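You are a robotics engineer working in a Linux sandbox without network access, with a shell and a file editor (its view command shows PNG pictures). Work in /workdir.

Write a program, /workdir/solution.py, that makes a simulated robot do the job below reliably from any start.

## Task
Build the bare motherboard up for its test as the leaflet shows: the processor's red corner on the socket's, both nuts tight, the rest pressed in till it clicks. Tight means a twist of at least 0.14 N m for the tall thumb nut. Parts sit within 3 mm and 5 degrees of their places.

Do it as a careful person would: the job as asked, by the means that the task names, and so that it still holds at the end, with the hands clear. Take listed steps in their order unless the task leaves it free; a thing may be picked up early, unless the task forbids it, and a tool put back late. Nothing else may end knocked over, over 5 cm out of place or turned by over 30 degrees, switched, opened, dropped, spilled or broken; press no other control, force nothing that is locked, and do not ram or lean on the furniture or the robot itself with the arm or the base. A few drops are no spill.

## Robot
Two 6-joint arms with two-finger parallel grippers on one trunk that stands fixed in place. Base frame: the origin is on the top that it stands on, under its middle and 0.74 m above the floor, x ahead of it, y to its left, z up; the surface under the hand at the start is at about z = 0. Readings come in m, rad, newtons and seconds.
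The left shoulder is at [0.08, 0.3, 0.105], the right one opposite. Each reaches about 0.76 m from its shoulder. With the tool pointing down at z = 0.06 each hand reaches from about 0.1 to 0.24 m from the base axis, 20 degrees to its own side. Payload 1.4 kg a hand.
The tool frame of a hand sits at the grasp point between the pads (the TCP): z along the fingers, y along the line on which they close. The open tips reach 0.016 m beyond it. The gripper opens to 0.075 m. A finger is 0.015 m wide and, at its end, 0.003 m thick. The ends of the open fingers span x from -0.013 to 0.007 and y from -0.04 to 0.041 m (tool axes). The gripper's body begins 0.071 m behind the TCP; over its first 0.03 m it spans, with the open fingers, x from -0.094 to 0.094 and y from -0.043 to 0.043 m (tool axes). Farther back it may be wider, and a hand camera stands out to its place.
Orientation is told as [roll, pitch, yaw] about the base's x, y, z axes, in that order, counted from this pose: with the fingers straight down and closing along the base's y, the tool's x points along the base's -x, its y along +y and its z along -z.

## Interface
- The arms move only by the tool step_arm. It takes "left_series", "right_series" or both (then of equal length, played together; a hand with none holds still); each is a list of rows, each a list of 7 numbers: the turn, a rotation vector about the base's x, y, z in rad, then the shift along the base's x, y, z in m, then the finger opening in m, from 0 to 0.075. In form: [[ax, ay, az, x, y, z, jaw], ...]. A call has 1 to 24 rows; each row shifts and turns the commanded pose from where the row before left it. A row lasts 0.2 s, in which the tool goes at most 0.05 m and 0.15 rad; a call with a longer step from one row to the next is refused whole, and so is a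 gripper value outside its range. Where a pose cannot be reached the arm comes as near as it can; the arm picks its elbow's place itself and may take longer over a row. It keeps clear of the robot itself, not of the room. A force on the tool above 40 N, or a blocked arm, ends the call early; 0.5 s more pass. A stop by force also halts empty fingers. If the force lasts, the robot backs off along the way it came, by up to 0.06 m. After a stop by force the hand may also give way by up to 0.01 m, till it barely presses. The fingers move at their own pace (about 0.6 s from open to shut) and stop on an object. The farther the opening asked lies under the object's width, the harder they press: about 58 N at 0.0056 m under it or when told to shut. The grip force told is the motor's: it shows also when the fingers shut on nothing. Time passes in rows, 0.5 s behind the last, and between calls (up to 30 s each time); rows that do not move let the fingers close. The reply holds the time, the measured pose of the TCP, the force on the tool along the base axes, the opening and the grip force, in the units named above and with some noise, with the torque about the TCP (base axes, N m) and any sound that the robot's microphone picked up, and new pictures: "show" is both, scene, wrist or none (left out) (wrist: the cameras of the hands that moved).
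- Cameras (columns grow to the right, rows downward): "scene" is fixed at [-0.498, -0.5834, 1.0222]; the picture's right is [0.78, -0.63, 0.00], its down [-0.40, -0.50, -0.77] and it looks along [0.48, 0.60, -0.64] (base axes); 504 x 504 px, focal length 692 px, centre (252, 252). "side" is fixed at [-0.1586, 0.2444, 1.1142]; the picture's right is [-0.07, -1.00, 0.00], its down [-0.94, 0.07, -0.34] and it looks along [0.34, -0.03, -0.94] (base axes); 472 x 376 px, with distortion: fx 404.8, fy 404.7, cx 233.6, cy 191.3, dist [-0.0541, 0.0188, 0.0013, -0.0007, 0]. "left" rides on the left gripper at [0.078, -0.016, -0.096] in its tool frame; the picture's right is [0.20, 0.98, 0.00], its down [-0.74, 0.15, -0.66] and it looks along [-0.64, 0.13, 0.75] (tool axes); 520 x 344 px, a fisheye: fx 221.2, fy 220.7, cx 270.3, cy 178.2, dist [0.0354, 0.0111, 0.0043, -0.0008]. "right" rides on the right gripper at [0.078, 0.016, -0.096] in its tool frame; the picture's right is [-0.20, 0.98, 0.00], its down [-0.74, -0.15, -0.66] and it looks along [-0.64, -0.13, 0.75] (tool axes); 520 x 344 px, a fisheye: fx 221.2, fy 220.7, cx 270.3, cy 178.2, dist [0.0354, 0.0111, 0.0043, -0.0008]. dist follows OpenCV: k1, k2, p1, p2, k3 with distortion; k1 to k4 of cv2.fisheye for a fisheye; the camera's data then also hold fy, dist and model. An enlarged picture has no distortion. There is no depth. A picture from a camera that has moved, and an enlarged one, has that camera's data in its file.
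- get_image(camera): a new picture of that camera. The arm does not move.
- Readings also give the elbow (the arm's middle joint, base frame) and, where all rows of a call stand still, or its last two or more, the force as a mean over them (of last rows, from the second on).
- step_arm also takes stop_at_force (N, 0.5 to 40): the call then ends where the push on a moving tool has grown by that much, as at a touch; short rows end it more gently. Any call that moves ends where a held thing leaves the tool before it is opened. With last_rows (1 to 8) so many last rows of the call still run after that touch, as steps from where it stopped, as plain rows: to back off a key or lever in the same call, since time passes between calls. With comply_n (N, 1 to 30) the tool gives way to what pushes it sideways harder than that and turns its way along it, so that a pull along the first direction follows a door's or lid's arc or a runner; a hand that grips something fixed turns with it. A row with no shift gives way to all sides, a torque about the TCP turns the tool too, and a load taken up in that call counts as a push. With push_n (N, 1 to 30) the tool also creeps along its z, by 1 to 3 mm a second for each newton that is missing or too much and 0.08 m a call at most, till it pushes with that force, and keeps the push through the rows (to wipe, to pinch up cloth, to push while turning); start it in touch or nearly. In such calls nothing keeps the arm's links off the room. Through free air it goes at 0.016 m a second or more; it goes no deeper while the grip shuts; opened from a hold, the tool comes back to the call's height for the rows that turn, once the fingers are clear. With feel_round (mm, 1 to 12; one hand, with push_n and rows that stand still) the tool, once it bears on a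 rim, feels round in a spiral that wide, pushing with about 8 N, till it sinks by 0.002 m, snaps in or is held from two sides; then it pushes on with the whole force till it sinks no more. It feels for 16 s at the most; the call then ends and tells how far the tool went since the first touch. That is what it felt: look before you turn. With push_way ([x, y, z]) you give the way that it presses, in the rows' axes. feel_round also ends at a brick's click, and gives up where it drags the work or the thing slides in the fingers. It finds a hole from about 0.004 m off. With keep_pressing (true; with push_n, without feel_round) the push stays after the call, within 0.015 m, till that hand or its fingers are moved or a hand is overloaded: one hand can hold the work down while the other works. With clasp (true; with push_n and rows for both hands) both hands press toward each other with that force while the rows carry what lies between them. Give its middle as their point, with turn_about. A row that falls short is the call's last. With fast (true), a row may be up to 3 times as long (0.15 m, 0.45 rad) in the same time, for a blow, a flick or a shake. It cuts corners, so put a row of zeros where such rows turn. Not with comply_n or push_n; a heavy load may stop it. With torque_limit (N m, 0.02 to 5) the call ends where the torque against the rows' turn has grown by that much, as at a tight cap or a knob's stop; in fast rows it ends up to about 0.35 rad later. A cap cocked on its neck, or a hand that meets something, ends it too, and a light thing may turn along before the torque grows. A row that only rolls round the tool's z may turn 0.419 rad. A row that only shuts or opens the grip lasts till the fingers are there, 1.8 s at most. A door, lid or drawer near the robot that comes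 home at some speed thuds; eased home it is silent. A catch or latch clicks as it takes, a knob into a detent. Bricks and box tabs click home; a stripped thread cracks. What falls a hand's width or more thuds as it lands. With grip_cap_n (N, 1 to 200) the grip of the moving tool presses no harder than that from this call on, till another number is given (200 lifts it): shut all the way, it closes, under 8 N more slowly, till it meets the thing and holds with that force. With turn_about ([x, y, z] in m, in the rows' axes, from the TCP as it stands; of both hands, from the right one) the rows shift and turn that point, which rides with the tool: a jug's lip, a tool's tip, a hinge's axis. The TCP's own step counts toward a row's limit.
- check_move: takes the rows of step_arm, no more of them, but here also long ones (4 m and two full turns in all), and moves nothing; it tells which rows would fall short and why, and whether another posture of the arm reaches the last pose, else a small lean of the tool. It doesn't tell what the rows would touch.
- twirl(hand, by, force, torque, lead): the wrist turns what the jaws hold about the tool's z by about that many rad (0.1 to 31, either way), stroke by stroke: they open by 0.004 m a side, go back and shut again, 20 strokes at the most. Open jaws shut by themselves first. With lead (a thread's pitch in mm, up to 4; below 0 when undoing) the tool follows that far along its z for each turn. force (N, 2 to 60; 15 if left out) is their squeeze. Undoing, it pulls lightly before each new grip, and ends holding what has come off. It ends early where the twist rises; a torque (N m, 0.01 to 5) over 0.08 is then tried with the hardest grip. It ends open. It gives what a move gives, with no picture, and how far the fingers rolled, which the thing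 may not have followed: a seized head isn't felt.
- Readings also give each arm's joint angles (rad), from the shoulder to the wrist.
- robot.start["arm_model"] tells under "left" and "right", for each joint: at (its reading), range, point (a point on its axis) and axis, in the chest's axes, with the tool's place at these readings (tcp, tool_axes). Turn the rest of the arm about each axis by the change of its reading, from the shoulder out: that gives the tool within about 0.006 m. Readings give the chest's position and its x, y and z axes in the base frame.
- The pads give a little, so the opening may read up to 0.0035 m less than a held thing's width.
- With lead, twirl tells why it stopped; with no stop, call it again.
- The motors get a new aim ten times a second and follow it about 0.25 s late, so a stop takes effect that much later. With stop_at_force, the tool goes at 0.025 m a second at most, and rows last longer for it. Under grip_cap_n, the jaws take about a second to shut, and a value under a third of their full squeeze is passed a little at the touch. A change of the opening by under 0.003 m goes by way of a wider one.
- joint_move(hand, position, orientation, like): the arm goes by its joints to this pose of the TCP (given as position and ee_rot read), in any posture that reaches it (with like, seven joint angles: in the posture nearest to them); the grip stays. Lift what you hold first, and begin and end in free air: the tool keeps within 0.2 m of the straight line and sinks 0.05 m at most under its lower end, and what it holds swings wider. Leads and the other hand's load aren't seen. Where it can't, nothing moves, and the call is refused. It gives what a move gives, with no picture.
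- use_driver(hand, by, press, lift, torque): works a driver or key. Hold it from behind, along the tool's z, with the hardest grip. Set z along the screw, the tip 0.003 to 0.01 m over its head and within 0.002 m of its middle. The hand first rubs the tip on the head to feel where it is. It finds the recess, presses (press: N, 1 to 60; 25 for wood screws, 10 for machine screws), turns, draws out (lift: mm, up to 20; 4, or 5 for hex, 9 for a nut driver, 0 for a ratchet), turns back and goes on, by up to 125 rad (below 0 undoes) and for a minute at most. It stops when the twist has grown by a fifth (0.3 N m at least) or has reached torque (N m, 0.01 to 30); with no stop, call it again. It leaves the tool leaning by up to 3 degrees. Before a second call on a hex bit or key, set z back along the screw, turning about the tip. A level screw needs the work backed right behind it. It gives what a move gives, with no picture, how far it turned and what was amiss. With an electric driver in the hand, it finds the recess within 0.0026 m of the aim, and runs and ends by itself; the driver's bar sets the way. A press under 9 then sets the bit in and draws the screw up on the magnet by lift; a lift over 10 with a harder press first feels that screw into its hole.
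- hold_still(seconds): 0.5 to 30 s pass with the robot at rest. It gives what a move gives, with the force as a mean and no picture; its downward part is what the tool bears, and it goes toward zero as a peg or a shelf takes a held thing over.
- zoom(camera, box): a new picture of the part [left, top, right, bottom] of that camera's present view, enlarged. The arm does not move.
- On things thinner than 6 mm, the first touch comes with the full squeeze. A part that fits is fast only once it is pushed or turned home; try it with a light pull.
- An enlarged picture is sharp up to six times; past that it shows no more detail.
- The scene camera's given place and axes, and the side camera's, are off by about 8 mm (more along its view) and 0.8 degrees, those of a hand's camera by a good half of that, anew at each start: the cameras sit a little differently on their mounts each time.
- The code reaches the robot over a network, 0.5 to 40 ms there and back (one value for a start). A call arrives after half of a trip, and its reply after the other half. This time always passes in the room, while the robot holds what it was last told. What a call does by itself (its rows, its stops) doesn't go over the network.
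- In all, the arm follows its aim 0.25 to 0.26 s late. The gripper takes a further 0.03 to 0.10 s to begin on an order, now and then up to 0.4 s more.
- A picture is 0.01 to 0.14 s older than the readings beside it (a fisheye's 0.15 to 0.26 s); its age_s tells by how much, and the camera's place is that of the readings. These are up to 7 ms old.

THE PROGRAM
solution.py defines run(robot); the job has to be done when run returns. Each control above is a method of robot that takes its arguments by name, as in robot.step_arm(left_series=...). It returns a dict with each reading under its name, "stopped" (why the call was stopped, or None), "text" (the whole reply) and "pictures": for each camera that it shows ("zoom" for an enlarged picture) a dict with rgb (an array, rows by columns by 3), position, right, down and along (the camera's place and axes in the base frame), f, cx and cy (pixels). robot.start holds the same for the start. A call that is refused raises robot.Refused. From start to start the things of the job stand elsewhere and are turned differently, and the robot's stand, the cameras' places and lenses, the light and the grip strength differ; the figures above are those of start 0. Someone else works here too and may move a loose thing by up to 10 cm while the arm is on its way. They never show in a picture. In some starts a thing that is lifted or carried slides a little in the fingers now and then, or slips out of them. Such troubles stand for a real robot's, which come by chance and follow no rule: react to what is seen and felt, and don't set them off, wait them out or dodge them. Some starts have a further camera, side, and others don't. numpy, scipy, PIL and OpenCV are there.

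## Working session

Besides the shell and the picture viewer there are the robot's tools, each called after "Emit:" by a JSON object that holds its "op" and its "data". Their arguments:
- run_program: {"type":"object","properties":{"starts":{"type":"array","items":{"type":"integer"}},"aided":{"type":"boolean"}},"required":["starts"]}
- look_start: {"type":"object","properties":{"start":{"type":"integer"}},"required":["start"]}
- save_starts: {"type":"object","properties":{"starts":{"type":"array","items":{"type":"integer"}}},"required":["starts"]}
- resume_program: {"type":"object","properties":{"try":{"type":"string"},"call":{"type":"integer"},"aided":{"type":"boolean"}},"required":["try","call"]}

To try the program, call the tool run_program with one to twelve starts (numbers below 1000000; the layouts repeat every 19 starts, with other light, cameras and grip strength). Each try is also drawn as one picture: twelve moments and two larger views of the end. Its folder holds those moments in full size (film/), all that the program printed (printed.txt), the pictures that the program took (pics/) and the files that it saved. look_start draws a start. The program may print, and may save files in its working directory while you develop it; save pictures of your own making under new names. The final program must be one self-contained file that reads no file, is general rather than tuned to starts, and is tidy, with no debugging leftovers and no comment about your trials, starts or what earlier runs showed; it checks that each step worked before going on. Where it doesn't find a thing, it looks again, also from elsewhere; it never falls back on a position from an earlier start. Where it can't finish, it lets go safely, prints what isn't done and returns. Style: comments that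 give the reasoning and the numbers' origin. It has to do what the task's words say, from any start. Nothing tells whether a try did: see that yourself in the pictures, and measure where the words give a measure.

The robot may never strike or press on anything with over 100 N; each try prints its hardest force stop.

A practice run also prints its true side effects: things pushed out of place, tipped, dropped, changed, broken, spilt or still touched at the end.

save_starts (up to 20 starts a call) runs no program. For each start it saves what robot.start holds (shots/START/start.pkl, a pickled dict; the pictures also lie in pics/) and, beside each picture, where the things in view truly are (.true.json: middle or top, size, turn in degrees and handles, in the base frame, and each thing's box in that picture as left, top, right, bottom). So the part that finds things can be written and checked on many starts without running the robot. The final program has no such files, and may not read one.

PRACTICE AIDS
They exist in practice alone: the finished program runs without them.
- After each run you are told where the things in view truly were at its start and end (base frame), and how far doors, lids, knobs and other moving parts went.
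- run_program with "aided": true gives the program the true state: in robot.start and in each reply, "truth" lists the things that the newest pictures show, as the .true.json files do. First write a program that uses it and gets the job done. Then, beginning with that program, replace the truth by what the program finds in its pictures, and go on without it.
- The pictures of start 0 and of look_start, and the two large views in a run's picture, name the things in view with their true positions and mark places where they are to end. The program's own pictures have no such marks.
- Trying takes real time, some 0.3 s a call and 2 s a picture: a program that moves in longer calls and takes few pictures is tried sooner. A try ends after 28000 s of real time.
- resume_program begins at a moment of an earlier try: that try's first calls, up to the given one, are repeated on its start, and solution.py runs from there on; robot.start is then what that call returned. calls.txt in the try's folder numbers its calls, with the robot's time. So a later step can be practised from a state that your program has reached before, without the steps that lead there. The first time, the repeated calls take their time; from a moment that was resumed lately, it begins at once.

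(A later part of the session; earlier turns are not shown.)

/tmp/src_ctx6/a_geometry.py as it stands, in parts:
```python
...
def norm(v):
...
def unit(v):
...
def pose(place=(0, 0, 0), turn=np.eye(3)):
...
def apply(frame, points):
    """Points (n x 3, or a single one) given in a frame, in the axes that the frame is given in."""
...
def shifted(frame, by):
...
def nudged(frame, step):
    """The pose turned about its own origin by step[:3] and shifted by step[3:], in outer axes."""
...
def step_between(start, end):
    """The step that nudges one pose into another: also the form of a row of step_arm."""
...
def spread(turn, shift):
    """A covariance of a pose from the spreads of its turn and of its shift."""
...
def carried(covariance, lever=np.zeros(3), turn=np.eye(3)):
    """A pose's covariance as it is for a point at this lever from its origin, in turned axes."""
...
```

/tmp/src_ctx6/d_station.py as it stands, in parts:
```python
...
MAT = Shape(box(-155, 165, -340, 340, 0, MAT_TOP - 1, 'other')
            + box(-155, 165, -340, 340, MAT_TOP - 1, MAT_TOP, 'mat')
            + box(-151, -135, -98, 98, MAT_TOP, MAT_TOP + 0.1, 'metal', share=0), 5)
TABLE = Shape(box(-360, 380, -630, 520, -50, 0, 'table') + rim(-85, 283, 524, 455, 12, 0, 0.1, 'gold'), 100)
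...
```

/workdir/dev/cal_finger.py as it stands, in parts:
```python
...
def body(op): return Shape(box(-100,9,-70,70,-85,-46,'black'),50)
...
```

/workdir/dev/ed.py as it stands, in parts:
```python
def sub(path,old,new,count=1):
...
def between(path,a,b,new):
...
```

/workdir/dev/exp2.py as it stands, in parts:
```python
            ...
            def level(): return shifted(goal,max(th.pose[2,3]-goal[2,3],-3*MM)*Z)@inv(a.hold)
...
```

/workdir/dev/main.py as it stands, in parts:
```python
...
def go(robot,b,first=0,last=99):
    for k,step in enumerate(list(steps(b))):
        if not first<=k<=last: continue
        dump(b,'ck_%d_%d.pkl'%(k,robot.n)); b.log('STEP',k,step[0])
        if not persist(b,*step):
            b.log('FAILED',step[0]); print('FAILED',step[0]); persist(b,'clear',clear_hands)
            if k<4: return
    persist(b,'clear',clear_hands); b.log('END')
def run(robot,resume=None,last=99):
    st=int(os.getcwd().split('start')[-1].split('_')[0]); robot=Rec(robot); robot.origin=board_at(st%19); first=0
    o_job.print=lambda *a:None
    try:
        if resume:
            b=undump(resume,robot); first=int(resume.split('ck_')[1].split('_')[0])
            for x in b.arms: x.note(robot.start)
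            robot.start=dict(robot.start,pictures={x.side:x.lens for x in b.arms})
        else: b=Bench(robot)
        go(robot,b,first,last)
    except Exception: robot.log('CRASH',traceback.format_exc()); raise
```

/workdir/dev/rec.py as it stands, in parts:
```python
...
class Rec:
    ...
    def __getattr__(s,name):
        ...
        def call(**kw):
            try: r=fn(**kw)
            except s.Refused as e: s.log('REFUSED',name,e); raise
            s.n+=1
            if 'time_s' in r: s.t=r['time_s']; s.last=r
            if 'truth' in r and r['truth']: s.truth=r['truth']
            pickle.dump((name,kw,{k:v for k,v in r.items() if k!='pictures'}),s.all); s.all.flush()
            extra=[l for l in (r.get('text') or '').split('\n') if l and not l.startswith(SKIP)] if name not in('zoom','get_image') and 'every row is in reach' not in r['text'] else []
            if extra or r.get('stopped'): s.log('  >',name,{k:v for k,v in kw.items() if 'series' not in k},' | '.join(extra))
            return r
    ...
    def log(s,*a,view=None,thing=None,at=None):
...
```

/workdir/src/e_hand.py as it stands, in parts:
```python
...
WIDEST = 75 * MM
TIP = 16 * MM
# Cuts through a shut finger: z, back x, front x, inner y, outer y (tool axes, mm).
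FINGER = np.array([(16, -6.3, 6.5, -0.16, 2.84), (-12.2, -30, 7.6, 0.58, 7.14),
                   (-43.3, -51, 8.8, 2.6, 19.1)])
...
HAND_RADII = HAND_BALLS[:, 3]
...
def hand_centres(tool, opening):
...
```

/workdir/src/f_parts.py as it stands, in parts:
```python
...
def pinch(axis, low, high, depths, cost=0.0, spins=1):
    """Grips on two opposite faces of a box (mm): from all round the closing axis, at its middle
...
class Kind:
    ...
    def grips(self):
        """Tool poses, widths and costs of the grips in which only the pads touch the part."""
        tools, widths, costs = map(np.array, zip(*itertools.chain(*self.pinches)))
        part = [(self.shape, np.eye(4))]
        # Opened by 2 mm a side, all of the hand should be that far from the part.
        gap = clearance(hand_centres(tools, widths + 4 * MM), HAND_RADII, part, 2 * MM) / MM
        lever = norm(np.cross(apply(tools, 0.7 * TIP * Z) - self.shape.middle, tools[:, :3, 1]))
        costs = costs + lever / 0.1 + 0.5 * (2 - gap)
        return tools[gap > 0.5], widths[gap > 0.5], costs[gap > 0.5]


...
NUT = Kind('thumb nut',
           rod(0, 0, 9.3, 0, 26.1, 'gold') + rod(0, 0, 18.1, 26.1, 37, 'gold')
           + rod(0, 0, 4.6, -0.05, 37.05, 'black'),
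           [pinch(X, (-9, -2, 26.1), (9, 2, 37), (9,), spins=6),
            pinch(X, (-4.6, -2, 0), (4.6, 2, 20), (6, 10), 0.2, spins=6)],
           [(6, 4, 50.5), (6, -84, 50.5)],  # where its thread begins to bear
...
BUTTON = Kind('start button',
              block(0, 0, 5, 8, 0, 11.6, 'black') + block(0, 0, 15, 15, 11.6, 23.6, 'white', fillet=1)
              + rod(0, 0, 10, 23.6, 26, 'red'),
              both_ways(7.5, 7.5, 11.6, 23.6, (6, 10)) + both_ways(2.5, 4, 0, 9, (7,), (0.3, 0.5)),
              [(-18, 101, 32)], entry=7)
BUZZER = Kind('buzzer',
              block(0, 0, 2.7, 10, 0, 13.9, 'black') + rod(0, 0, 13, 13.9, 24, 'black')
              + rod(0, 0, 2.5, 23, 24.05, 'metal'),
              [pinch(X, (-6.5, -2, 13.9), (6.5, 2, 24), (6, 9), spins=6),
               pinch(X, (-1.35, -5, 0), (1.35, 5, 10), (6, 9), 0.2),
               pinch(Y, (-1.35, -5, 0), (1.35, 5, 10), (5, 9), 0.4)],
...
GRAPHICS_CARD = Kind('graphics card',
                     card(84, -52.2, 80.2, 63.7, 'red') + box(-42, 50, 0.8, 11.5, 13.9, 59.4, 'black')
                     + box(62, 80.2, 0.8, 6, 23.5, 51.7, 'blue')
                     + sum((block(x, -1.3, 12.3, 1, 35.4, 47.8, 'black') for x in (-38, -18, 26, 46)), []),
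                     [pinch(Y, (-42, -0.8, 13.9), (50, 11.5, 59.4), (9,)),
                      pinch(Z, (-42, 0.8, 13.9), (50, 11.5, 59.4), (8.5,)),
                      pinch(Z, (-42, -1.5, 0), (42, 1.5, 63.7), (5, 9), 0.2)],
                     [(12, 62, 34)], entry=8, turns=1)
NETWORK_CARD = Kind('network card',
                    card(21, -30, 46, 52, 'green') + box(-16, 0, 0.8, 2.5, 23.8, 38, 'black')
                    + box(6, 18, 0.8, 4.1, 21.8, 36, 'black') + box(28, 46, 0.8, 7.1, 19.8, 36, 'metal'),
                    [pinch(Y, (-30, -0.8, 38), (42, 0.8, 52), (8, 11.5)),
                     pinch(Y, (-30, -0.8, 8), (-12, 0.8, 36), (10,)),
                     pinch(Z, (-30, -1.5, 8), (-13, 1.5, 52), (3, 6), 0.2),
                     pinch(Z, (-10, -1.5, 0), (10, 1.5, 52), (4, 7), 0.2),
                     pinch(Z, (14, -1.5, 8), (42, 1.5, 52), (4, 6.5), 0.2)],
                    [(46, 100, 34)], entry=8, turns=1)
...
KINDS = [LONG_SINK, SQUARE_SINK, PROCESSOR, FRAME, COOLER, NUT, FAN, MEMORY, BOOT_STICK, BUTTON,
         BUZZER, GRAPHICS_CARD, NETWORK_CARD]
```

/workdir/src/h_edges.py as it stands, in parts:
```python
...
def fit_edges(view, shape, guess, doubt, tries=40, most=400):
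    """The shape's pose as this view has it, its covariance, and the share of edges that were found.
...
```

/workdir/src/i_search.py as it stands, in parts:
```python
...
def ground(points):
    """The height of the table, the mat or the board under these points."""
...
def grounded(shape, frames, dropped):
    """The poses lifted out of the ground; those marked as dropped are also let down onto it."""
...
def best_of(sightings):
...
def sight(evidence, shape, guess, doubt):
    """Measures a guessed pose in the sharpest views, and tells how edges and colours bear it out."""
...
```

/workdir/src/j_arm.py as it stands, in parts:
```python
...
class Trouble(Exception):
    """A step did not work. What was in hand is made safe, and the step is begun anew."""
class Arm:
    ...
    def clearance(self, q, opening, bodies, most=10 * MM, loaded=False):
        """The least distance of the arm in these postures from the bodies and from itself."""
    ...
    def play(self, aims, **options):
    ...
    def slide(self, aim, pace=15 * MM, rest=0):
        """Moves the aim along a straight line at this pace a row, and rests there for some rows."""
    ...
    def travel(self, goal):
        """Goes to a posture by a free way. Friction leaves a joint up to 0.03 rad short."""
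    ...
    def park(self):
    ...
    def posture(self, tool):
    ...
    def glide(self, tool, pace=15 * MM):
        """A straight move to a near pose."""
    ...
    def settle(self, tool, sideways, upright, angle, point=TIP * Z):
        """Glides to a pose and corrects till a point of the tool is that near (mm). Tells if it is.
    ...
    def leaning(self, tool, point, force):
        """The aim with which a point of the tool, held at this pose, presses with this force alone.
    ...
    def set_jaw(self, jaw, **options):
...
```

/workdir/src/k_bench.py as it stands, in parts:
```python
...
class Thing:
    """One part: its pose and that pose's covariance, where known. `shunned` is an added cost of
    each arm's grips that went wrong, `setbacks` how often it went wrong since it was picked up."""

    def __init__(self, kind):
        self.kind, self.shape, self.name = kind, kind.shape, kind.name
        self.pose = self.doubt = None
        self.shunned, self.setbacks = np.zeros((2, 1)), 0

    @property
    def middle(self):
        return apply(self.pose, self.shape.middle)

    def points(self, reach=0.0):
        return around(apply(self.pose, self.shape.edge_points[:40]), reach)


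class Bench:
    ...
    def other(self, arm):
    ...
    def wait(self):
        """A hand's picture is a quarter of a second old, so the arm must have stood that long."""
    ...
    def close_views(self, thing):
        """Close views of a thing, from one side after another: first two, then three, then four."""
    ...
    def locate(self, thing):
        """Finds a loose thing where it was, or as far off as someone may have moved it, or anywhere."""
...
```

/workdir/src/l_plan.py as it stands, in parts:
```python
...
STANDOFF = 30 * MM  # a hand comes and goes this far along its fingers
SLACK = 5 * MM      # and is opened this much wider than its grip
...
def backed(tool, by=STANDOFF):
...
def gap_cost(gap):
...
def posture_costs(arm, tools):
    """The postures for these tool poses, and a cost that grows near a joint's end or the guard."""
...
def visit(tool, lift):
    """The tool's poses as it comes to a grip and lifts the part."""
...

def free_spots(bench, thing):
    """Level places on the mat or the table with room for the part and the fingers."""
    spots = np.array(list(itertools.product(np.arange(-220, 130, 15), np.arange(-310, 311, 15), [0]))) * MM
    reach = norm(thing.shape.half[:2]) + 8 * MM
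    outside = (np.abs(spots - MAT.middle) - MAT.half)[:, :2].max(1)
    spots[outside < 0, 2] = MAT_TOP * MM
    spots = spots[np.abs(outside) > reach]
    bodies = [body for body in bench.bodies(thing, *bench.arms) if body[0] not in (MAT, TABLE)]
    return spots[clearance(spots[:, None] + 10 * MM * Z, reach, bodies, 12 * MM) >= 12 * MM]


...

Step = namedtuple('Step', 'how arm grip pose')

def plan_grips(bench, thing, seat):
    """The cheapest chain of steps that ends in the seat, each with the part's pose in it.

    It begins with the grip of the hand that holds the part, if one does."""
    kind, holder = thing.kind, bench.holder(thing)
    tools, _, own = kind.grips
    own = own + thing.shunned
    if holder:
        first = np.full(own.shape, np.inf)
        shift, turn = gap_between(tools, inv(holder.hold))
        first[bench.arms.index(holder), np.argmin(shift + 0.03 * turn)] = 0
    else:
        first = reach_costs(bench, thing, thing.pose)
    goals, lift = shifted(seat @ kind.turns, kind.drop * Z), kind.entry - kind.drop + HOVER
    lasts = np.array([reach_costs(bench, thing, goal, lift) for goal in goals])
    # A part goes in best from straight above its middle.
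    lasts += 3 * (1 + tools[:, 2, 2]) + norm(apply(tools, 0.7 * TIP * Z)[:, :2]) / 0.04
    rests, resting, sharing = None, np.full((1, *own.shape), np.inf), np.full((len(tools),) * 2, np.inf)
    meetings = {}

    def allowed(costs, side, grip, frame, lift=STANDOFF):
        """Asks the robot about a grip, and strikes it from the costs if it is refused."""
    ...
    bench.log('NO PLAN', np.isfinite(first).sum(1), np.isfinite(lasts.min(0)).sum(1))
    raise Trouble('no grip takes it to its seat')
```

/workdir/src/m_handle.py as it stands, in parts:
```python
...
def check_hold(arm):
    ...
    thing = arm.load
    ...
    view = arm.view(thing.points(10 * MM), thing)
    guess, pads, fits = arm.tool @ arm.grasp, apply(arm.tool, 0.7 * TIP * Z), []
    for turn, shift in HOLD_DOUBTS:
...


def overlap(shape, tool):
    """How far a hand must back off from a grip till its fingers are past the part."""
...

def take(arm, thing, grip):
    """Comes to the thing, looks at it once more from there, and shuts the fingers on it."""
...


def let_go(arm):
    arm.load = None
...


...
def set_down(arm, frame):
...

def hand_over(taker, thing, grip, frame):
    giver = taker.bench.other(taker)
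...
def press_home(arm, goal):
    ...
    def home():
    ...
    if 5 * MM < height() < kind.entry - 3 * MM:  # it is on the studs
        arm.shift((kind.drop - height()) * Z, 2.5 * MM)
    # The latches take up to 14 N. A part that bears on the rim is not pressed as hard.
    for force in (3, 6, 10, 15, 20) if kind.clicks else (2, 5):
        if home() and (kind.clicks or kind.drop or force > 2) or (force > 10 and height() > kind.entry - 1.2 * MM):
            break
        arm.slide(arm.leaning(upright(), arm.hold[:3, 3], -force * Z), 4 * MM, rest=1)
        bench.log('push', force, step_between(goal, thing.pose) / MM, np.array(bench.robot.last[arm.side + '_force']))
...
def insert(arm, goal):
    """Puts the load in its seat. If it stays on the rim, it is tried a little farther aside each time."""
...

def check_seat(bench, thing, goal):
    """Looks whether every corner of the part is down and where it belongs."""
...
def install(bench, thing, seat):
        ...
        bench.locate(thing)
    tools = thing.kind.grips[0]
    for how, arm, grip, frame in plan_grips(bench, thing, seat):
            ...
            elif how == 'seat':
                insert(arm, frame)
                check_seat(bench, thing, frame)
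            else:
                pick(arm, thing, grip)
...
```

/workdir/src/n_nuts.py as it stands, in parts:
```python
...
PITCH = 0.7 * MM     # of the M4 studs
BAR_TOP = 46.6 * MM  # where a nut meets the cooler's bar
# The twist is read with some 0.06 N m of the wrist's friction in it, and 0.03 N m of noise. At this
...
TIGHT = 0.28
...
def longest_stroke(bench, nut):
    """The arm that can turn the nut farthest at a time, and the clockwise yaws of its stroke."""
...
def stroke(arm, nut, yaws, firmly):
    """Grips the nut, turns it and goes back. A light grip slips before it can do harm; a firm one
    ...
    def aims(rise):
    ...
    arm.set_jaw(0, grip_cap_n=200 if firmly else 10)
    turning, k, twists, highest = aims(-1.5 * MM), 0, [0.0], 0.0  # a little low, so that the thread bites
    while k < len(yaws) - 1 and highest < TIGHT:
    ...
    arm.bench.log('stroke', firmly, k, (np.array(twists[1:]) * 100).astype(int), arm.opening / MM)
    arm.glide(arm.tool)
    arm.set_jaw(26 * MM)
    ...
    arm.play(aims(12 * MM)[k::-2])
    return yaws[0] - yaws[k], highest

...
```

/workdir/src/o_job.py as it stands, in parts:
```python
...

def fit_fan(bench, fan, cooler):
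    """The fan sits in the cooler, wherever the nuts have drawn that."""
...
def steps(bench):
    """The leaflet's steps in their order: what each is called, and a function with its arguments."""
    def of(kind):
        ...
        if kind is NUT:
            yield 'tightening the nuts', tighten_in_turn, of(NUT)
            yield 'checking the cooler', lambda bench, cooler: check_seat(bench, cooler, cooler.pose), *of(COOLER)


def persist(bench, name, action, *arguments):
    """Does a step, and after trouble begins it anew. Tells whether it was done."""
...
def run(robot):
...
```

```bash
cd /workdir/dev; grep -n "def grounded" -A22 ../src/i_search.py; grep -n "def ground\b" -A8 ../src/i_search.py;  grep -n "def covers" -A5 ../src/i_search.py; grep -n "^SIDES\|^SPINS" ../src/i_search.py; grep -n "^def seek" -A45 ../src/i_search.py;  grep -n "^def sight" -A16 ../src/i_search.py
```

```text
142:def grounded(shape, frames, dropped):
143-    """The poses lifted out of the ground; those marked as dropped are also let down onto it."""
144-    points = apply(frames, shape.edge_points[:48])
145-    rise = (ground(points) - points[..., 2]).max(-1)
146-    return shifted(frames, np.where(dropped, rise, np.maximum(rise, 0))[:, None] * Z)
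147-
148-
149-def climb(evidence, shape, frames, counts, random, loose=True):
150-    """Lets each pose try random steps, ever smaller, and keeps ever fewer of the best."""
151-    for size, count in zip(np.geomspace(0.45, 0.05, len(counts)), counts):
152-        steps = random.normal(size=(5, len(frames), 6)) * size * random.random((5, len(frames), 1))
153-        level = (random.random(steps.shape[:2]) < 0.5) | (not loose)
154-        steps[level] *= (0, 0, 1.5, 1, 1, 0)
155-        steps[0], level[0] = 0, False
156-        steps[..., 3:] *= 0.7 * shape.radius
157-        tried = (nudged(frames @ pose(shape.middle), steps) @ pose(-shape.middle)).reshape(-1, 4, 4)
158-        tried = grounded(shape, tried, level.ravel()) if loose else tried
159-        scores = support(evidence, shape, tried).reshape(5, -1)
160-        best = np.argsort(-scores.max(0))[:count]
161-        frames, scores = tried.reshape(5, -1, 4, 4)[scores.argmax(0)[best], best], scores.max(0)[best]
162-    return frames, scores
163-
164-
137:def ground(points):
138-    """The height of the table, the mat or the board under these points."""
139-    return np.where(covers(BOARD, points), PCB_TOP, MAT_TOP * covers(MAT, points)) * MM
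140-
141-
142-def grounded(shape, frames, dropped):
143-    """The poses lifted out of the ground; those marked as dropped are also let down onto it."""
144-    points = apply(frames, shape.edge_points[:48])
145-    rise = (ground(points) - points[..., 2]).max(-1)
132:def covers(shape, points):
133-    """Which points lie over or under the shape's bounding box."""
134-    return (np.abs(points - shape.middle) < shape.half)[..., :2].all(-1)
135-
136-
137-def ground(points):
165:SIDES = pose(turn=Rotation.create_group('O').as_matrix())  # the 24 ways to lay down a box
166:SPINS = turned(np.outer(np.arange(8) * np.pi / 4, Z))
229:def seek(evidence, kind, random, expected=None):
230-    """The best sighting of a loose part. Look-alikes are passed over, one place after another."""
231-    shape, barred, best = kind.shape, [], Sighting()
232-
233-    def bettered(guesses, turn, shift):
234-        return best_of([best] + [sight(evidence, shape, guess, spread(turn, shift * MM)) for guess in guesses])
235-
236-    def varied(changes):
237-        return best.pose @ pose(shape.middle) @ changes @ pose(-shape.middle)
238-
239-    if expected is not None:
240-        best = bettered([expected], 0.02, 0.7)
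241-    while len(barred) < (5 if best.merit < 0.33 and expected is None else 1):
242-        guesses = candidates(evidence, kind, random, barred)
243-        if not guesses:
244-            break
245-        best = bettered(guesses, 0.1, 2)
246-        barred.append(apply(guesses[0], shape.middle))
247-    if best.pose is not None:
248-        # Fins and slits catch a fit a little beside the truth, so it is begun anew from all round.
249-        best = bettered(varied(nudged(np.eye(4), np.c_[np.zeros((6, 3)), around(np.zeros(3), 3 * MM)])), 0.05, 1)
250-        best = bettered([levelled(shape, best.pose)], np.array([0.01, 0.01, 0.05]), np.array([1.5, 1.5, 0.3]))
251-        # A tongue tells one side from another only once the rest of the part is in place.
252-        best = bettered(varied(np.r_[SPINS, SPINS[::2] @ turned(np.pi * X)]), 0.1, 0.7)
253-    return best
254-
255-
256-def board_by_colour(view):
257-    """Where the view, laid flat, is most like a blue board in the middle of a green mat, with its
258-    ports on the far side; and how much of the mat shows there."""
259-    cell, count = 5 * MM, 160
260-    grid = np.dstack([*np.mgrid[-count:count + 1, -count:count + 1] * cell, np.full((2 * count + 1,) * 2, 22 * MM)])
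261-    tones = tones_of(view.smooth)
262-    # The brightest things are white, which tells the colour cast.
263-    tones -= np.median(tones[tones[..., 0] >= np.percentile(tones[..., 0], 90)], 0)
264-    teal, blue = tones[..., 1] < -0.14, tones[..., 2] > 0.1
265-    flat = cv2.remap(np.float32(np.dstack([teal & blue, teal & ~blue])) - np.float32(0.2),
266-                     np.float32(view.pixels(grid)), None, cv2.INTER_LINEAR)
267-    finds = []
268-    for yaw in np.arange(-44, 45, 2) * DEG:
269-        local = grid[count // 2:-count // 2, count // 2:-count // 2] @ rot(Z * yaw)
270-        board, mat = (np.float32(covers(shape, local)) for shape in (BOARD, MAT))
271-        score = sum(cv2.filter2D(flat[..., k], -1, pattern, borderType=cv2.BORDER_CONSTANT)
272-                    for k, pattern in enumerate((2 * board, mat - 2 * board))) / mat.sum()
273-        at = np.unravel_index(np.argmax(score), score.shape)
274-        finds.append((pose(grid[at] * [1, 1, 0], rot(Z * yaw)), score[at]))
206:def sight(evidence, shape, guess, doubt):
207-    """Measures a guessed pose in the sharpest views, and tells how edges and colours bear it out."""
208-    shown = np.array([each.weigh(shape, guess[None])[2, 0] for each in evidence])
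209-    if shown.sum() < 0.4:
210-        return Sighting()
211-    sharp = shown * [each.view.f / norm(each.view.eye - guess[:3, 3]) for each in evidence]
212-    views = [evidence[k].view for k in np.argsort(-sharp)[:4] if sharp[k] > 0.4 * sharp.max()]
213-    frame, left, qualities = measure(views, shape, guess, carried(doubt, -guess[:3, :3] @ shape.middle))
214-    _, likeness, shown = sum(each.weigh(shape, frame[None])[:, 0] for each in evidence)
215-    # A plain underside fits wherever the top does, so it counts how many edges a pose explains.
216-    edges = np.mean([len(view.edges_of(shape, frame, 9999)[0]) for view in views]) / len(shape.edge_points)
217-    merit = ((qualities.mean() - 0.45) * np.sqrt(edges / 0.4) + 0.3 * likeness / (shown + 0.01)
218-             + 0.06 * (frame[2, 2] > 0.8) - 0.15 * max(1.5 - shown, 0))
219-    return Sighting(merit, qualities.mean(), frame, left)
220-
221-
222-def levelled(shape, frame):
```

```bash
cd /workdir/dev; python3 - <<'E'
from ed import *
sub('src/e_hand.py','''TIP = 16 * MM
''','''TIP = 16 * MM
PAD = pose(0.7 * TIP * Z)  # about the middle of what the pads cover of a part
''')
sub('src/f_parts.py','apply(tools, 0.7 * TIP * Z) - self.shape.middle','(tools @ PAD)[:, :3, 3] - self.shape.middle')
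sub('src/l_plan.py','norm(apply(tools, 0.7 * TIP * Z)[:, :2])','norm((tools @ PAD)[:, :2, 3])')
sub('src/m_handle.py','apply(arm.tool, 0.7 * TIP * Z)','(arm.tool @ PAD)[:3, 3]')
sub('src/f_parts.py','''                      pinch(Z, (-42, -1.5, 0), (42, 1.5, 63.7), (5, 9), 0.2)],''','''                      pinch(Z, (-42, -1.5, 0), (42, 1.5, 63.7), (5, 9), 0.2),
                      pinch(Z, (76, -8, 8), (81.2, 8, 67.7), (7, 12), 0.2)],''')
sub('src/f_parts.py','''                     pinch(Z, (14, -1.5, 8), (42, 1.5, 52), (4, 6.5), 0.2)],''','''                     pinch(Z, (14, -1.5, 8), (42, 1.5, 52), (4, 6.5), 0.2),
                     pinch(Z, (42, -8, 8), (47, 8, 56), (7, 12), 0.2),
                     pinch(X, (28, 0.8, 19.8), (47, 7.1, 36), (5,), 0.5)],''')
between('src/l_plan.py','def free_spots','Step = namedtuple','''def room_around(bench, thing, frames):
    """How far the part would lie, at these poses, from other things and from the mat's edge."""
    points = apply(frames, thing.shape.edge_points[:30])
    outside = (np.abs(points - MAT.middle) - MAT.half)[..., :2].max(-1)
    bodies = [body for body in bench.bodies(thing, *bench.arms) if body[0] not in (MAT, TABLE)]
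    return np.minimum(clearance(points, 0.0, bodies, 30 * MM), np.maximum(outside.min(-1), -outside.max(-1)))


def resting_poses(bench, thing):
    """Where the part may be stood upright for a new grip: between the arms, or in front of one."""
    spots = np.array(list(itertools.product(np.arange(-220, 130, 15), np.arange(-310, 311, 15), [0]))) * MM
    spots[:, 2] = ground(spots)
    spots = spots[room_around(bench, thing, pose(spots)[:, None] @ SPINS).min(1) > 15 * MM]
    if not thing.kind.stands or not len(spots):
        return []
    wanted = apply(bench.base, np.array([(0.22, 0, 0), (0.25, 0.15, 0), (0.25, -0.15, 0)]))
    return [pose(spot) @ spin for spot in spots[np.unique(norm(spots - wanted[:, None]).argmin(1))] for spin in SPINS]


def lying_pose(arm, sides=SIDES):
    """An open, handy place for the load as it is held: upright if it stands, else on a broad side."""
    bench, thing, random, count = arm.bench, arm.load, arm.bench.random, 6000
    foot = apply(bench.base, arm.linkage.foot) * [1, 1, 0]
    places = foot + random.uniform((0.05, -0.4, 0), (0.4, 0.4, 0), (count, 3))
    frames = pose(places, rot(np.outer(random.uniform(0, 2 * np.pi, count), Z))) @ random.choice(sides, count)
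    frames = grounded(thing.shape, frames @ pose(-thing.shape.middle), True)
    # Where the fingers reach below the part, it has that far to fall.
    hand = hand_centres(frames @ inv(arm.hold), arm.width + SLACK)
    fall = np.maximum((ground(hand) + HAND_RADII + 0.5 * MM - hand[..., 2]).max(1), 0)
    frames = shifted(frames, fall[:, None] * Z)
    q, strain = posture_costs(arm, visit(frames @ inv(arm.hold), STANDOFF))
    height = apply(frames, thing.shape.middle)[:, 2] - ground(places)
    costs = (3 * strain.max(1) + fall / (2 * MM) + height / (8 * MM) - 2 * thing.kind.stands * frames[:, 2, 2]
             + ((norm(places - foot) - 0.26) / 0.12) ** 2 + 10 * gap_cost(room_around(bench, thing, frames) - 5 * MM))
    bodies = [body for body in bench.bodies(arm) if body[0] not in (MAT, TABLE)]
    for k in np.argsort(costs)[:np.isfinite(costs).sum()]:
        if arm.clearance(q[k], arm.width + SLACK, bodies, 8 * MM, True).min() >= 8 * MM:
            bench.log('lay', costs[k], frames[k, :3, 3] / MM, fall[k] / MM)
            return frames[k]
    raise Trouble('there is no room to put it down')


def rough_grip(bench, thing):
    """A grip that will do to lift a part out of an awkward place: an arm, the tool's pose in the
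    part's axes and an opening. Listed grips are thrown askew, and the best are bred further."""
    tools, widths, own = thing.kind.grips
    random, count, best = bench.random, 3000, (np.inf,)
    # The turns and shifts of the tool, and how much more or less than 10 mm it is opened too wide.
    most = np.array([0.5, 0.2, 0.45, 14 * MM, 1 * MM, 5 * MM, 7 * MM])
    depths = np.arange(3, 15, 1.5)
    probes = np.array([(0, -way * inward, 16 - depth)
                       for way in (1, -1) for inward in (0.5, 3) for depth in depths]) * MM
    for arm, shunned in zip(bench.arms, thing.shunned):
        bodies = bench.bodies(*bench.arms) + bench.other(arm).bodies(arm.RESTING)
        grips = random.choice(np.argsort((thing.pose @ tools)[:, 2, 2])[:len(tools) // 3], count)
        skews = random.uniform(-1, 1, (count, 7))
        for size in (0.4, 0.25, 0.15, 0):
            at = tools[grips] @ nudged(PAD, (skews * most)[:, :6]) @ inv(PAD)
            spans = widths[grips] / dot(at[:, :3, 1], tools[grips, :3, 1])
            openings = np.minimum(spans + 10 * MM + skews[:, 6] * most[6], WIDEST)
            points = apply(at, probes - spans[:, None, None] * np.sign(probes) * Y / 2).reshape(-1, 3)
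            bitten = thing.shape.gaps(points, np.full(len(points), 1 * MM), 0.0).reshape(count, 2, 2, -1) < 0
            bite = (bitten * depths).max((2, 3)).min(1)
            q, strain = posture_costs(arm, visit(thing.pose @ at, STANDOFF))
            costs = (own + shunned)[grips] + strain.max(1) + 6 / (bite + 0.001) + skews[:, 0] ** 2 + skews[:, 2] ** 2
            kept = np.flatnonzero(costs < 100)[:500]
            if not len(kept):
                break
            gaps = arm.clearance(q[kept, :4], openings[kept, None], bodies, 5 * MM).min(1)
            costs = costs[kept] + gap_cost(np.maximum(gaps, 0)) + 3 * np.maximum(-gaps / MM, 0)
            order = np.argsort(costs)
            if gaps[order[0]] > -0.5 * MM and costs.min() < best[0]:
                best = costs.min(), arm, at[kept[order[0]]], openings[kept[order[0]]]
                note = grips[kept[order[0]]], gaps[order[0]] / MM, bite[kept[order[0]]], skews[kept[order[0]]], strain[kept[order[0]]].max()  # DEV
            parents = random.choice(kept[order[:25]], count)
            grips, skews = grips[parents], np.clip(skews[parents] + size * random.normal(size=(count, 7)), -1, 1)
    if len(best) == 1:
        raise Trouble('no hand gets at it')
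    bench.log('rough', best[0], best[1].side, *note)
    return best[1:]


''')
E
cat > trough.py <<'E'
from tplan import *
import time
def attempt(b,th,seat):
    try: c=plan_grips(b,th,seat); return '%.1f%s'%(b.out[-1][2],''.join(s.how[0] for s in c[1:-1]))
    except Trouble: return None
def rough(b,th,seat):
    t=time.time()
    try: arm,tool,op=rough_grip(b,th)
    except Trouble: return 'NO ROUGH'
    s='rough %.1f %s g%d gap%.1f bite%.1f %s strain%.1f'%b.out[-1][1:]+' (%.0fs)'%(time.time()-t)
    arm.load,arm.hold,arm.width=th,inv(tool),op-SLACK
    try: f=lying_pose(arm,[pose(turn=th.pose[:3,:3])])
    except Trouble: arm.load=None; return s+' NO ROOM'
    arm.load=None; s+=' lay %.1f %s'%b.out[-1][1:3]
    if not (th.kind in (GRAPHICS_CARD,NETWORK_CARD,BUZZER,NUT,BUTTON) and np.sort(np.abs(f[2,:3]))[-1]>.98):
        k=np.argmax(np.abs(f[2,:3])); v=f[:3,k]*np.sign(f[2,k]); f=nudged(f,np.r_[unit(np.cross(v,Z))*np.arccos(min(v[2],1)),0,0,0])
    th.pose=grounded(th.shape,f[None],True)[0]
    return s+' then %s'%attempt(b,th,seat)
if __name__=='__main__':
  for x in sys.argv[1:]:
    st,n=x.split(':'); b=bench(int(st))
    for K in KINDS:
        for th,seat in zip([t for t in b.things if t.kind is K],K.seats):
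            if th.name.startswith(n) and th.pose is not None:
                r=attempt(b,th,seat)
                if n or not r: print(st,th.name[:5],r or rough(b,th,seat))
            th.pose=seat
E
(python3 trough.py 1:fan 3:fan 13:fan 8:squ 12:buz 16:gra > /tmp/o1 2>&1 &  python3 trough.py 2:net 8:net 11:net 13:net 17:net > /tmp/o2 2>&1; wait); cat /tmp/o1 /tmp/o2
```

```text
1 fan rough 3.0 right g285 gap1.8 bite6.0 [-0.3  0.6 -0.1 -1.   0.1 -1.   0.3] strain0.6 (2s) lay 0.8 [-194.5 -625.4    6.8] then 1.6
3 fan rough 1.8 right g209 gap2.7 bite9.0 [ 0.1  0.3  0.1  0.3  0.4  0.2 -0.4] strain0.1 (2s) lay -0.2 [-195.9 -618.2    0.2] then 1.6
13 fan rough 2.7 right g175 gap1.9 bite6.0 [-0.2  0.8  0.  -1.  -0.4 -1.   0. ] strain0.5 (3s) lay -0.2 [-217.3 -519.3    0.2] then 1.5
8 squar rough 3.6 left g71 gap2.1 bite7.5 [ 0.3  0.7  0.2 -0.8  0.5 -1.  -0.3] strain1.6 (2s) lay 0.0 [-114.8  425.9    0.3] then 2.0
12 buzze 9.7hh
16 graph rough 2.5 right g359 gap2.8 bite10.5 [-0.1  0.8  0.2 -0.2 -0.5 -0.5  0. ] strain0.0 (2s) lay 4.1 [-179.  -633.5    3.7] then 5.7h
2 netwo rough 2.8 left g259 gap1.8 bite6.0 [-0.1  0.  -0.1  0.3 -1.  -0.6  0.3] strain0.1 (4s) lay 2.6 [-26.6 276.8  26.3] then 6.8h
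8 netwo rough 3.1 left g115 gap0.7 bite9.0 [-0.5 -0.4  0.2  0.2 -0.4 -0.4 -0.8] strain0.1 (3s) lay 3.7 [-205.9  -76.    24. ] then 5.7h
11 netwo 6.6h
13 netwo 6.2h
17 netwo rough 2.1 left g371 gap3.4 bite10.5 [-0.1 -0.6  0.2 -0.4  0.5 -0.2  0.4] strain0.1 (1s) lay 2.1 [-208.3  383.7    0.7] then 9.2hh
```

```bash
cd /workdir/dev; python3 - <<'E'
from ed import *
sub('src/l_plan.py','''    places = foot + random.uniform((0.05, -0.4, 0), (0.4, 0.4, 0), (count, 3))
''','''    places = random.uniform((-0.22, -0.33, 0), (0.15, 0.43, 0), (count, 3))
''')
sub('src/l_plan.py','''    raise Trouble('no grip takes it to its seat')
''','''    return []
''')
sub('src/l_plan.py','''    """The cheapest chain of steps that ends in the seat, each with the part's pose in it.
''','''    """The cheapest chain of steps that ends in the seat, if any, each with the part's pose in it.
''')
sub('dev/trough.py','''    try: c=plan_grips(b,th,seat); return '%.1f%s'%(b.out[-1][2],''.join(s.how[0] for s in c[1:-1]))
    except Trouble: return None''','''    c=plan_grips(b,th,seat); return c and '%.1f%s'%(b.out[-1][2],''.join(s.how[0] for s in c[1:-1]))''')
between('src/m_handle.py','def take(arm','def let_go','''def best_opening(arm, tool, width):
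    """The opening that best shares the room between a part of this width and its neighbours."""
    openings = np.minimum(width + np.arange(3, 12) * MM, WIDEST)
    gaps = [clearance(hand_centres(tool, openings), HAND_RADII, [body]) for body in arm.bench.bodies(arm)]
    return openings[np.argmin(np.exp(-np.array(gaps) / MM).sum(0))]


def close_on(arm, thing, tool, width):
    """Comes to a pose in the thing's axes, looks at it once more on the way, and shuts the fingers.
    Gives the pose in which they did shut."""
    arm.jaw = best_opening(arm, thing.pose @ tool, width)
    arm.travel(arm.posture(backed(thing.pose @ tool)))
    view = arm.view(thing.points(10 * MM), thing)
    doubt = thing.doubt + carried(view.doubt, thing.pose[:3, 3] - view.eye) + spread(0.01, 0.3 * MM)
    seen, _, quality = fit_edges(view, thing.shape, thing.pose, doubt, 100)
    arm.bench.log('take', thing.name, quality, step_between(thing.pose, seen) / MM, (arm.jaw - width) / MM, at=(thing, seen), view=view)
    if quality < 0.45:
        raise Trouble('it is not where it was seen')
    if not (arm.settle(backed(seen @ tool, min(overlap(thing.shape, tool) + 6 * MM, STANDOFF)), 1.2, 1.2, 0.015)
            and arm.settle(seen @ tool, 0.9, 0.6, 0.015)):
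        raise Trouble('something keeps the fingers from it')
    reached = inv(seen) @ arm.tool
    arm.set_jaw(0, grip_cap_n=200)
    arm.bench.log('shut', arm.opening / MM, width / MM, step_between(tool, reached) / MM)
    return reached


def take(arm, thing, grip):
    tool, width = thing.kind.grips[0][grip], thing.kind.grips[1][grip]
    # Shutting centres the part and squares it to the pads; the rest of the miss stays.
    miss = step_between(PAD, inv(tool) @ close_on(arm, thing, tool, width) @ PAD) * [1, 1, 0, 1, 0, 1]
    # The pads give by about a millimetre.
    if abs(arm.opening + 1 * MM - width) > 3 * MM or arm.opening < 0.2 * MM:
        raise Trouble('the fingers did not shut on it')
    arm.load, arm.width = thing, arm.opening
    arm.hold = arm.grasp = PAD @ inv(tool @ nudged(PAD, miss))


''')
sub('src/m_handle.py','''def hand_over(''','''def lay_open(bench, thing):
    """Lays a part down in an open place, out of the hand or from where it lies."""
    arm, sides = bench.holder(thing), SIDES
    if not arm:
        arm, tool, opening = rough_grip(bench, thing)
        bench.other(arm).park()
        arm.hold = arm.grasp = inv(close_on(arm, thing, tool, opening - SLACK))
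        arm.load, arm.width, sides = thing, arm.opening, [pose(turn=thing.pose[:3, :3])]
        arm.shift(STANDOFF * Z, 6 * MM)
    set_down(arm, lying_pose(arm, sides))


def hand_over(''')
sub('src/m_handle.py','''        arm.shift((kind.drop - height()) * Z, 2.5 * MM)
''','''        arm.shift((kind.drop - height()) * Z, 2.5 * MM)
        # A hole can catch on a stud's shoulder. A push to each side in turn slides it off.
        for way in (X, Y, -X, -Y, 0):
            arm.slide(arm.leaning(shifted(goal, kind.drop * Z) @ inv(arm.hold), arm.hold[:3, 3], 3 * way - Z), 5 * MM)
            bench.log('wiggle', step_between(goal, thing.pose) / MM, at=(thing, thing.pose))
''')
between('src/m_handle.py','def check_seat','    tools = thing.kind.grips[0]','''def sits(kind, frame, goal):
    """Whether every corner of a part at this pose is down and where it belongs."""
    # What has clicked is down; what lies on a rim is too high by its entry.
    highest = 3 * MM if kind.clicks else min(0.6 * kind.entry, 2.5 * MM)
    off = apply(frame @ kind.turns, kind.shape.corners) - apply(goal, kind.shape.corners)
    return ((off[..., 2] < highest) & (norm(off[..., :2]) < 3 * MM)).all(1).any()


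def check_seat(bench, thing, goal):
    """Looks at a part that has been let go in its seat; at one with a front and a back, both ways round."""
    kind, thing.pose = thing.kind, goal
    guesses = goal @ (SPINS[::2] if len(kind.turns) == 1 else SPINS[:1])
    for evidence in bench.close_views(thing):
        seen = best_of(sight(evidence, kind.shape, guess, spread(turn, shift * MM))
                       for guess in guesses for turn, shift in ((0.01, 0.4), (0.03, 1))[:2 - kind.clicks])
        bench.log('seated?', thing.name, seen.quality, seen.quality and step_between(goal, seen.pose) / MM, at=(thing, seen.pose), view=evidence[-1].view)
        if seen.quality > 0.45 and sits(kind, seen.pose, goal):
            thing.pose, thing.doubt = seen.pose, seen.doubt
            return
    raise Trouble('it is not in its seat')


def install(bench, thing, seat):
    """Takes a part to its seat from wherever it is. If no grips lead there, or too many tries have
    gone wrong, it is first laid in the open."""
    for _ in range(4):
        holder = bench.holder(thing)
        if not holder:
            bench.locate(thing)
        if thing.pressed and sits(thing.kind, thing.pose, seat):
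            return
        thing.pressed, thing.tries = False, thing.tries + 1
        chain = plan_grips(bench, thing, seat) if thing.tries < (3 if holder else 5) else []
        if chain:
            return follow(bench, thing, chain)
        thing.tries = 0
        lay_open(bench, thing)
    raise Trouble('no grip takes it to its seat')


def follow(bench, thing, chain):
    """Does a chain of steps. If one goes wrong, grips like its own are shunned from then on."""
''')
sub('src/m_handle.py','''                insert(arm, frame)
''','''                insert(arm, frame)
                thing.pressed = True
''')
sub('src/k_bench.py','''    each arm's grips that went wrong, `setbacks` how often it went wrong since it was picked up."""''','''    each arm's grips that went wrong, `tries` how often it was tried since it was laid in the open,
    and `pressed` whether it has been felt or heard to go home."""''')
sub('src/k_bench.py','self.shunned, self.setbacks = np.zeros((2, 1)), 0','self.shunned, self.tries, self.pressed = np.zeros((2, 1)), 0, False')
sub('src/n_nuts.py','BAR_TOP = 46.6 * MM','BAR_TOP = 46.3 * MM')
between('src/n_nuts.py','    turning, k, twists, highest =','    arm.glide(arm.tool)','''    turning, k, twists = aims(-1.5 * MM), 0, [0.0]  # a little low, so that the thread bites
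    while k < len(yaws) - 1 and twists[-1] < TIGHT:
        snug = twists[-1] > 0.6 * TIGHT or k < 2
        end = min(k + (1 if snug else 3) if firmly else len(yaws), len(yaws) - 1)
        arm.play(turning[end:k:-2][::-1])
        twist = arm.twist
        if twist > 0.8 * TIGHT:
            arm.bench.wait()  # the nut creeps on for a moment, and a second reading evens out the noise
        k, twists = end, twists + [(twist + arm.twist) / 2]
    arm.bench.log('stroke', firmly, k, (np.array(twists[1:]) * 100).astype(int), arm.opening / MM, at=(nut, nut.pose))
''')
between('src/n_nuts.py','    return yaws[0] - yaws[k], highest',None,'''    angle = yaws[0] - yaws[k]
    nut.pose[2, 3] = max(nut.pose[2, 3] - angle / (2 * np.pi) * PITCH, BAR_TOP)
    return angle, max(twists)


def run_down(bench, nut, seat):
    """Spins a nut down to just short of the bar: tight on one side alone, it would tip the cooler."""
    nut.pose = pose([*seat[:2, 3], min(nut.pose[2, 3] + 1 * MM, seat[2, 3])])
    arm, yaws = longest_stroke(bench, nut)
    while nut.pose[2, 3] > BAR_TOP + 1.2 * MM:
        stroke(arm, nut, yaws, False)


def tighten(bench, nuts):
    """The nuts take turns, a stroke each, which keeps the cooler level. As each may ease the other,
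    this goes on till both are tight at once, or have long been so nearly tight that the pads slip."""
    strokes, total, firm = [longest_stroke(bench, nut) for nut in nuts], 0.0, [0, 0]
    for k in itertools.cycle((1, 0)):
        angle, twist = stroke(strokes[k][0], nuts[k], strokes[k][1], True)
        total += angle
        firm[k] = firm[k] + (3 if twist >= TIGHT and angle < 1 else 1) if twist > 0.8 * TIGHT else 0
        if min(firm) >= 3:
            return
        if total > 120:  # rad: more than both whole threads
            raise Trouble('a nut does not get tight')
''')
sub('src/o_job.py',"tighten_in_turn, of(NUT)","tighten, of(NUT)")
sub('src/o_job.py',"""            yield 'checking the cooler', lambda bench, cooler: check_seat(bench, cooler, cooler.pose), *of(COOLER)
""","""            yield 'checking the cooler', check_cooler, *of(COOLER), of(NUT)
""")
sub('src/o_job.py',"""def fit_fan(""",'''def check_cooler(bench, cooler, nuts):
    """Tight nuts must also be down on the bar, and the cooler still in its seat."""
    for thing in nuts + [cooler]:
        check_seat(bench, thing, thing.pose)


def fit_fan(''')
sub('dev/main.py','''        if not first<=k<=last: continue
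''','''        if not first<=k<=last or k in SKIP_STEPS: continue
''')
sub('dev/main.py','def go(','SKIP_STEPS=()\nclass Enough(BaseException): pass\ndef go(')
sub('dev/main.py','def run(robot,resume=None,last=99):','def run(robot,resume=None,last=99,wall=3600,step_s=600):')
sub('dev/main.py','''    o_job.print=lambda *a:None
''','''    o_job.print=lambda *a:None
    def watch():
        if time.time()-robot.t0>wall: raise Enough()
    robot.watch=watch; real=o_job.recover
    def limited(b):
        real(b)
        if robot.t-robot.step_t>step_s: robot.step_t=robot.t; raise Skip()
    o_job.recover=limited
''')
sub('dev/main.py','''        if not persist(b,*step):''','''        robot.step_t=robot.t
        try: ok=persist(b,*step)
        except Skip: ok=False
        if not ok:''')
sub('dev/main.py','class Enough','class Skip(BaseException): pass\nclass Enough')
sub('dev/main.py',"    except Exception: robot","    except Enough: robot.log('FAILED wall time'); print('FAILED wall time')\n    except Exception: robot")
sub('dev/main.py',"    persist(b,'clear',clear_hands); b.log('END')","    robot.step_t=robot.t; persist(b,'clear',clear_hands); b.log('END')")
sub('dev/rec.py',"            try: r=fn(**kw)","            if 'watch' in vars(s): s.watch()\n            try: r=fn(**kw)")
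E
(python3 trough.py 0: 1: 2: 3: 5: 6: 7:  > /tmp/o1 2>&1 &  python3 tfake.py 13 > /tmp/o2 2>&1; python3 trough.py 8: 10: 11: 12: 17: 16: >> /tmp/o2 2>&1;  wait); cat /tmp/o1 /tmp/o2 | cut -c1-170; grep -E "TROUBLE|FAILED|CRASH|END" /tmp/f_start13/log.txt | head
```

```text
1 fan rough 3.0 right g285 gap1.8 bite6.0 [-0.3  0.6 -0.1 -1.   0.1 -1.   0.3] strain0.6 (2s) lay 1.2 [ -96.6 -259.6   18.8] then 1.6
2 netwo rough 2.9 left g257 gap2.6 bite4.5 [-0.  -0.1  0.1  0.4 -1.  -0.1  0.1] strain0.1 (3s) lay 2.6 [-39.7 252.9  26.3] then 6.8h
3 fan rough 1.8 right g209 gap2.7 bite9.0 [ 0.1  0.3  0.1  0.3  0.4  0.2 -0.4] strain0.1 (2s) lay -0.0 [-217.3 -147.     0.2] then 1.6
Traceback (most recent call last):
  File "/workdir/dev/tfake.py", line 28, in <module>
    go(R,B)
    ~~^^^^^
  File "/workdir/dev/main.py", line 16, in go
    try: ok=persist(b,*step)
            ~~~~~~~^^^^^^^^^
  File "/workdir/src/o_job.py", line 65, in persist
    action(bench, *arguments)
    ~~~~~~^^^^^^^^^^^^^^^^^^^
  File "/workdir/src/m_handle.py", line 226, in install
    return follow(bench, thing, chain)
  File "/workdir/src/m_handle.py", line 235, in follow
    for how, arm, grip, frame in plan_grips(bench, thing, seat):
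                                                          ^^^^
NameError: name 'seat' is not defined. Did you mean: 'set'?
8 squar rough 3.6 left g71 gap2.1 bite7.5 [ 0.3  0.7  0.2 -0.8  0.5 -1.  -0.3] strain1.6 (2s) lay 0.0 [-86.7 425.4   0.3] then 2.0
8 netwo rough 3.1 left g115 gap0.8 bite7.5 [-0.5 -1.  -0.2 -0.6 -0.7 -0.2 -0.4] strain0.2 (2s) lay 4.2 [-81.8 420.8  24. ] then 8.4h
17 netwo rough 2.1 left g373 gap3.7 bite10.5 [-0.2  0.6  0.  -0.5  0.6 -0.1 -0.3] strain0.1 (1s) lay 2.2 [-57.9 286.5  12.7] then 9.0hh
16 graph rough 2.5 right g359 gap2.8 bite10.5 [-0.1  0.8  0.2 -0.2 -0.5 -0.5  0. ] strain0.0 (2s) lay 5.8 [-230.5   97.3    3.7] then 5.9h
```

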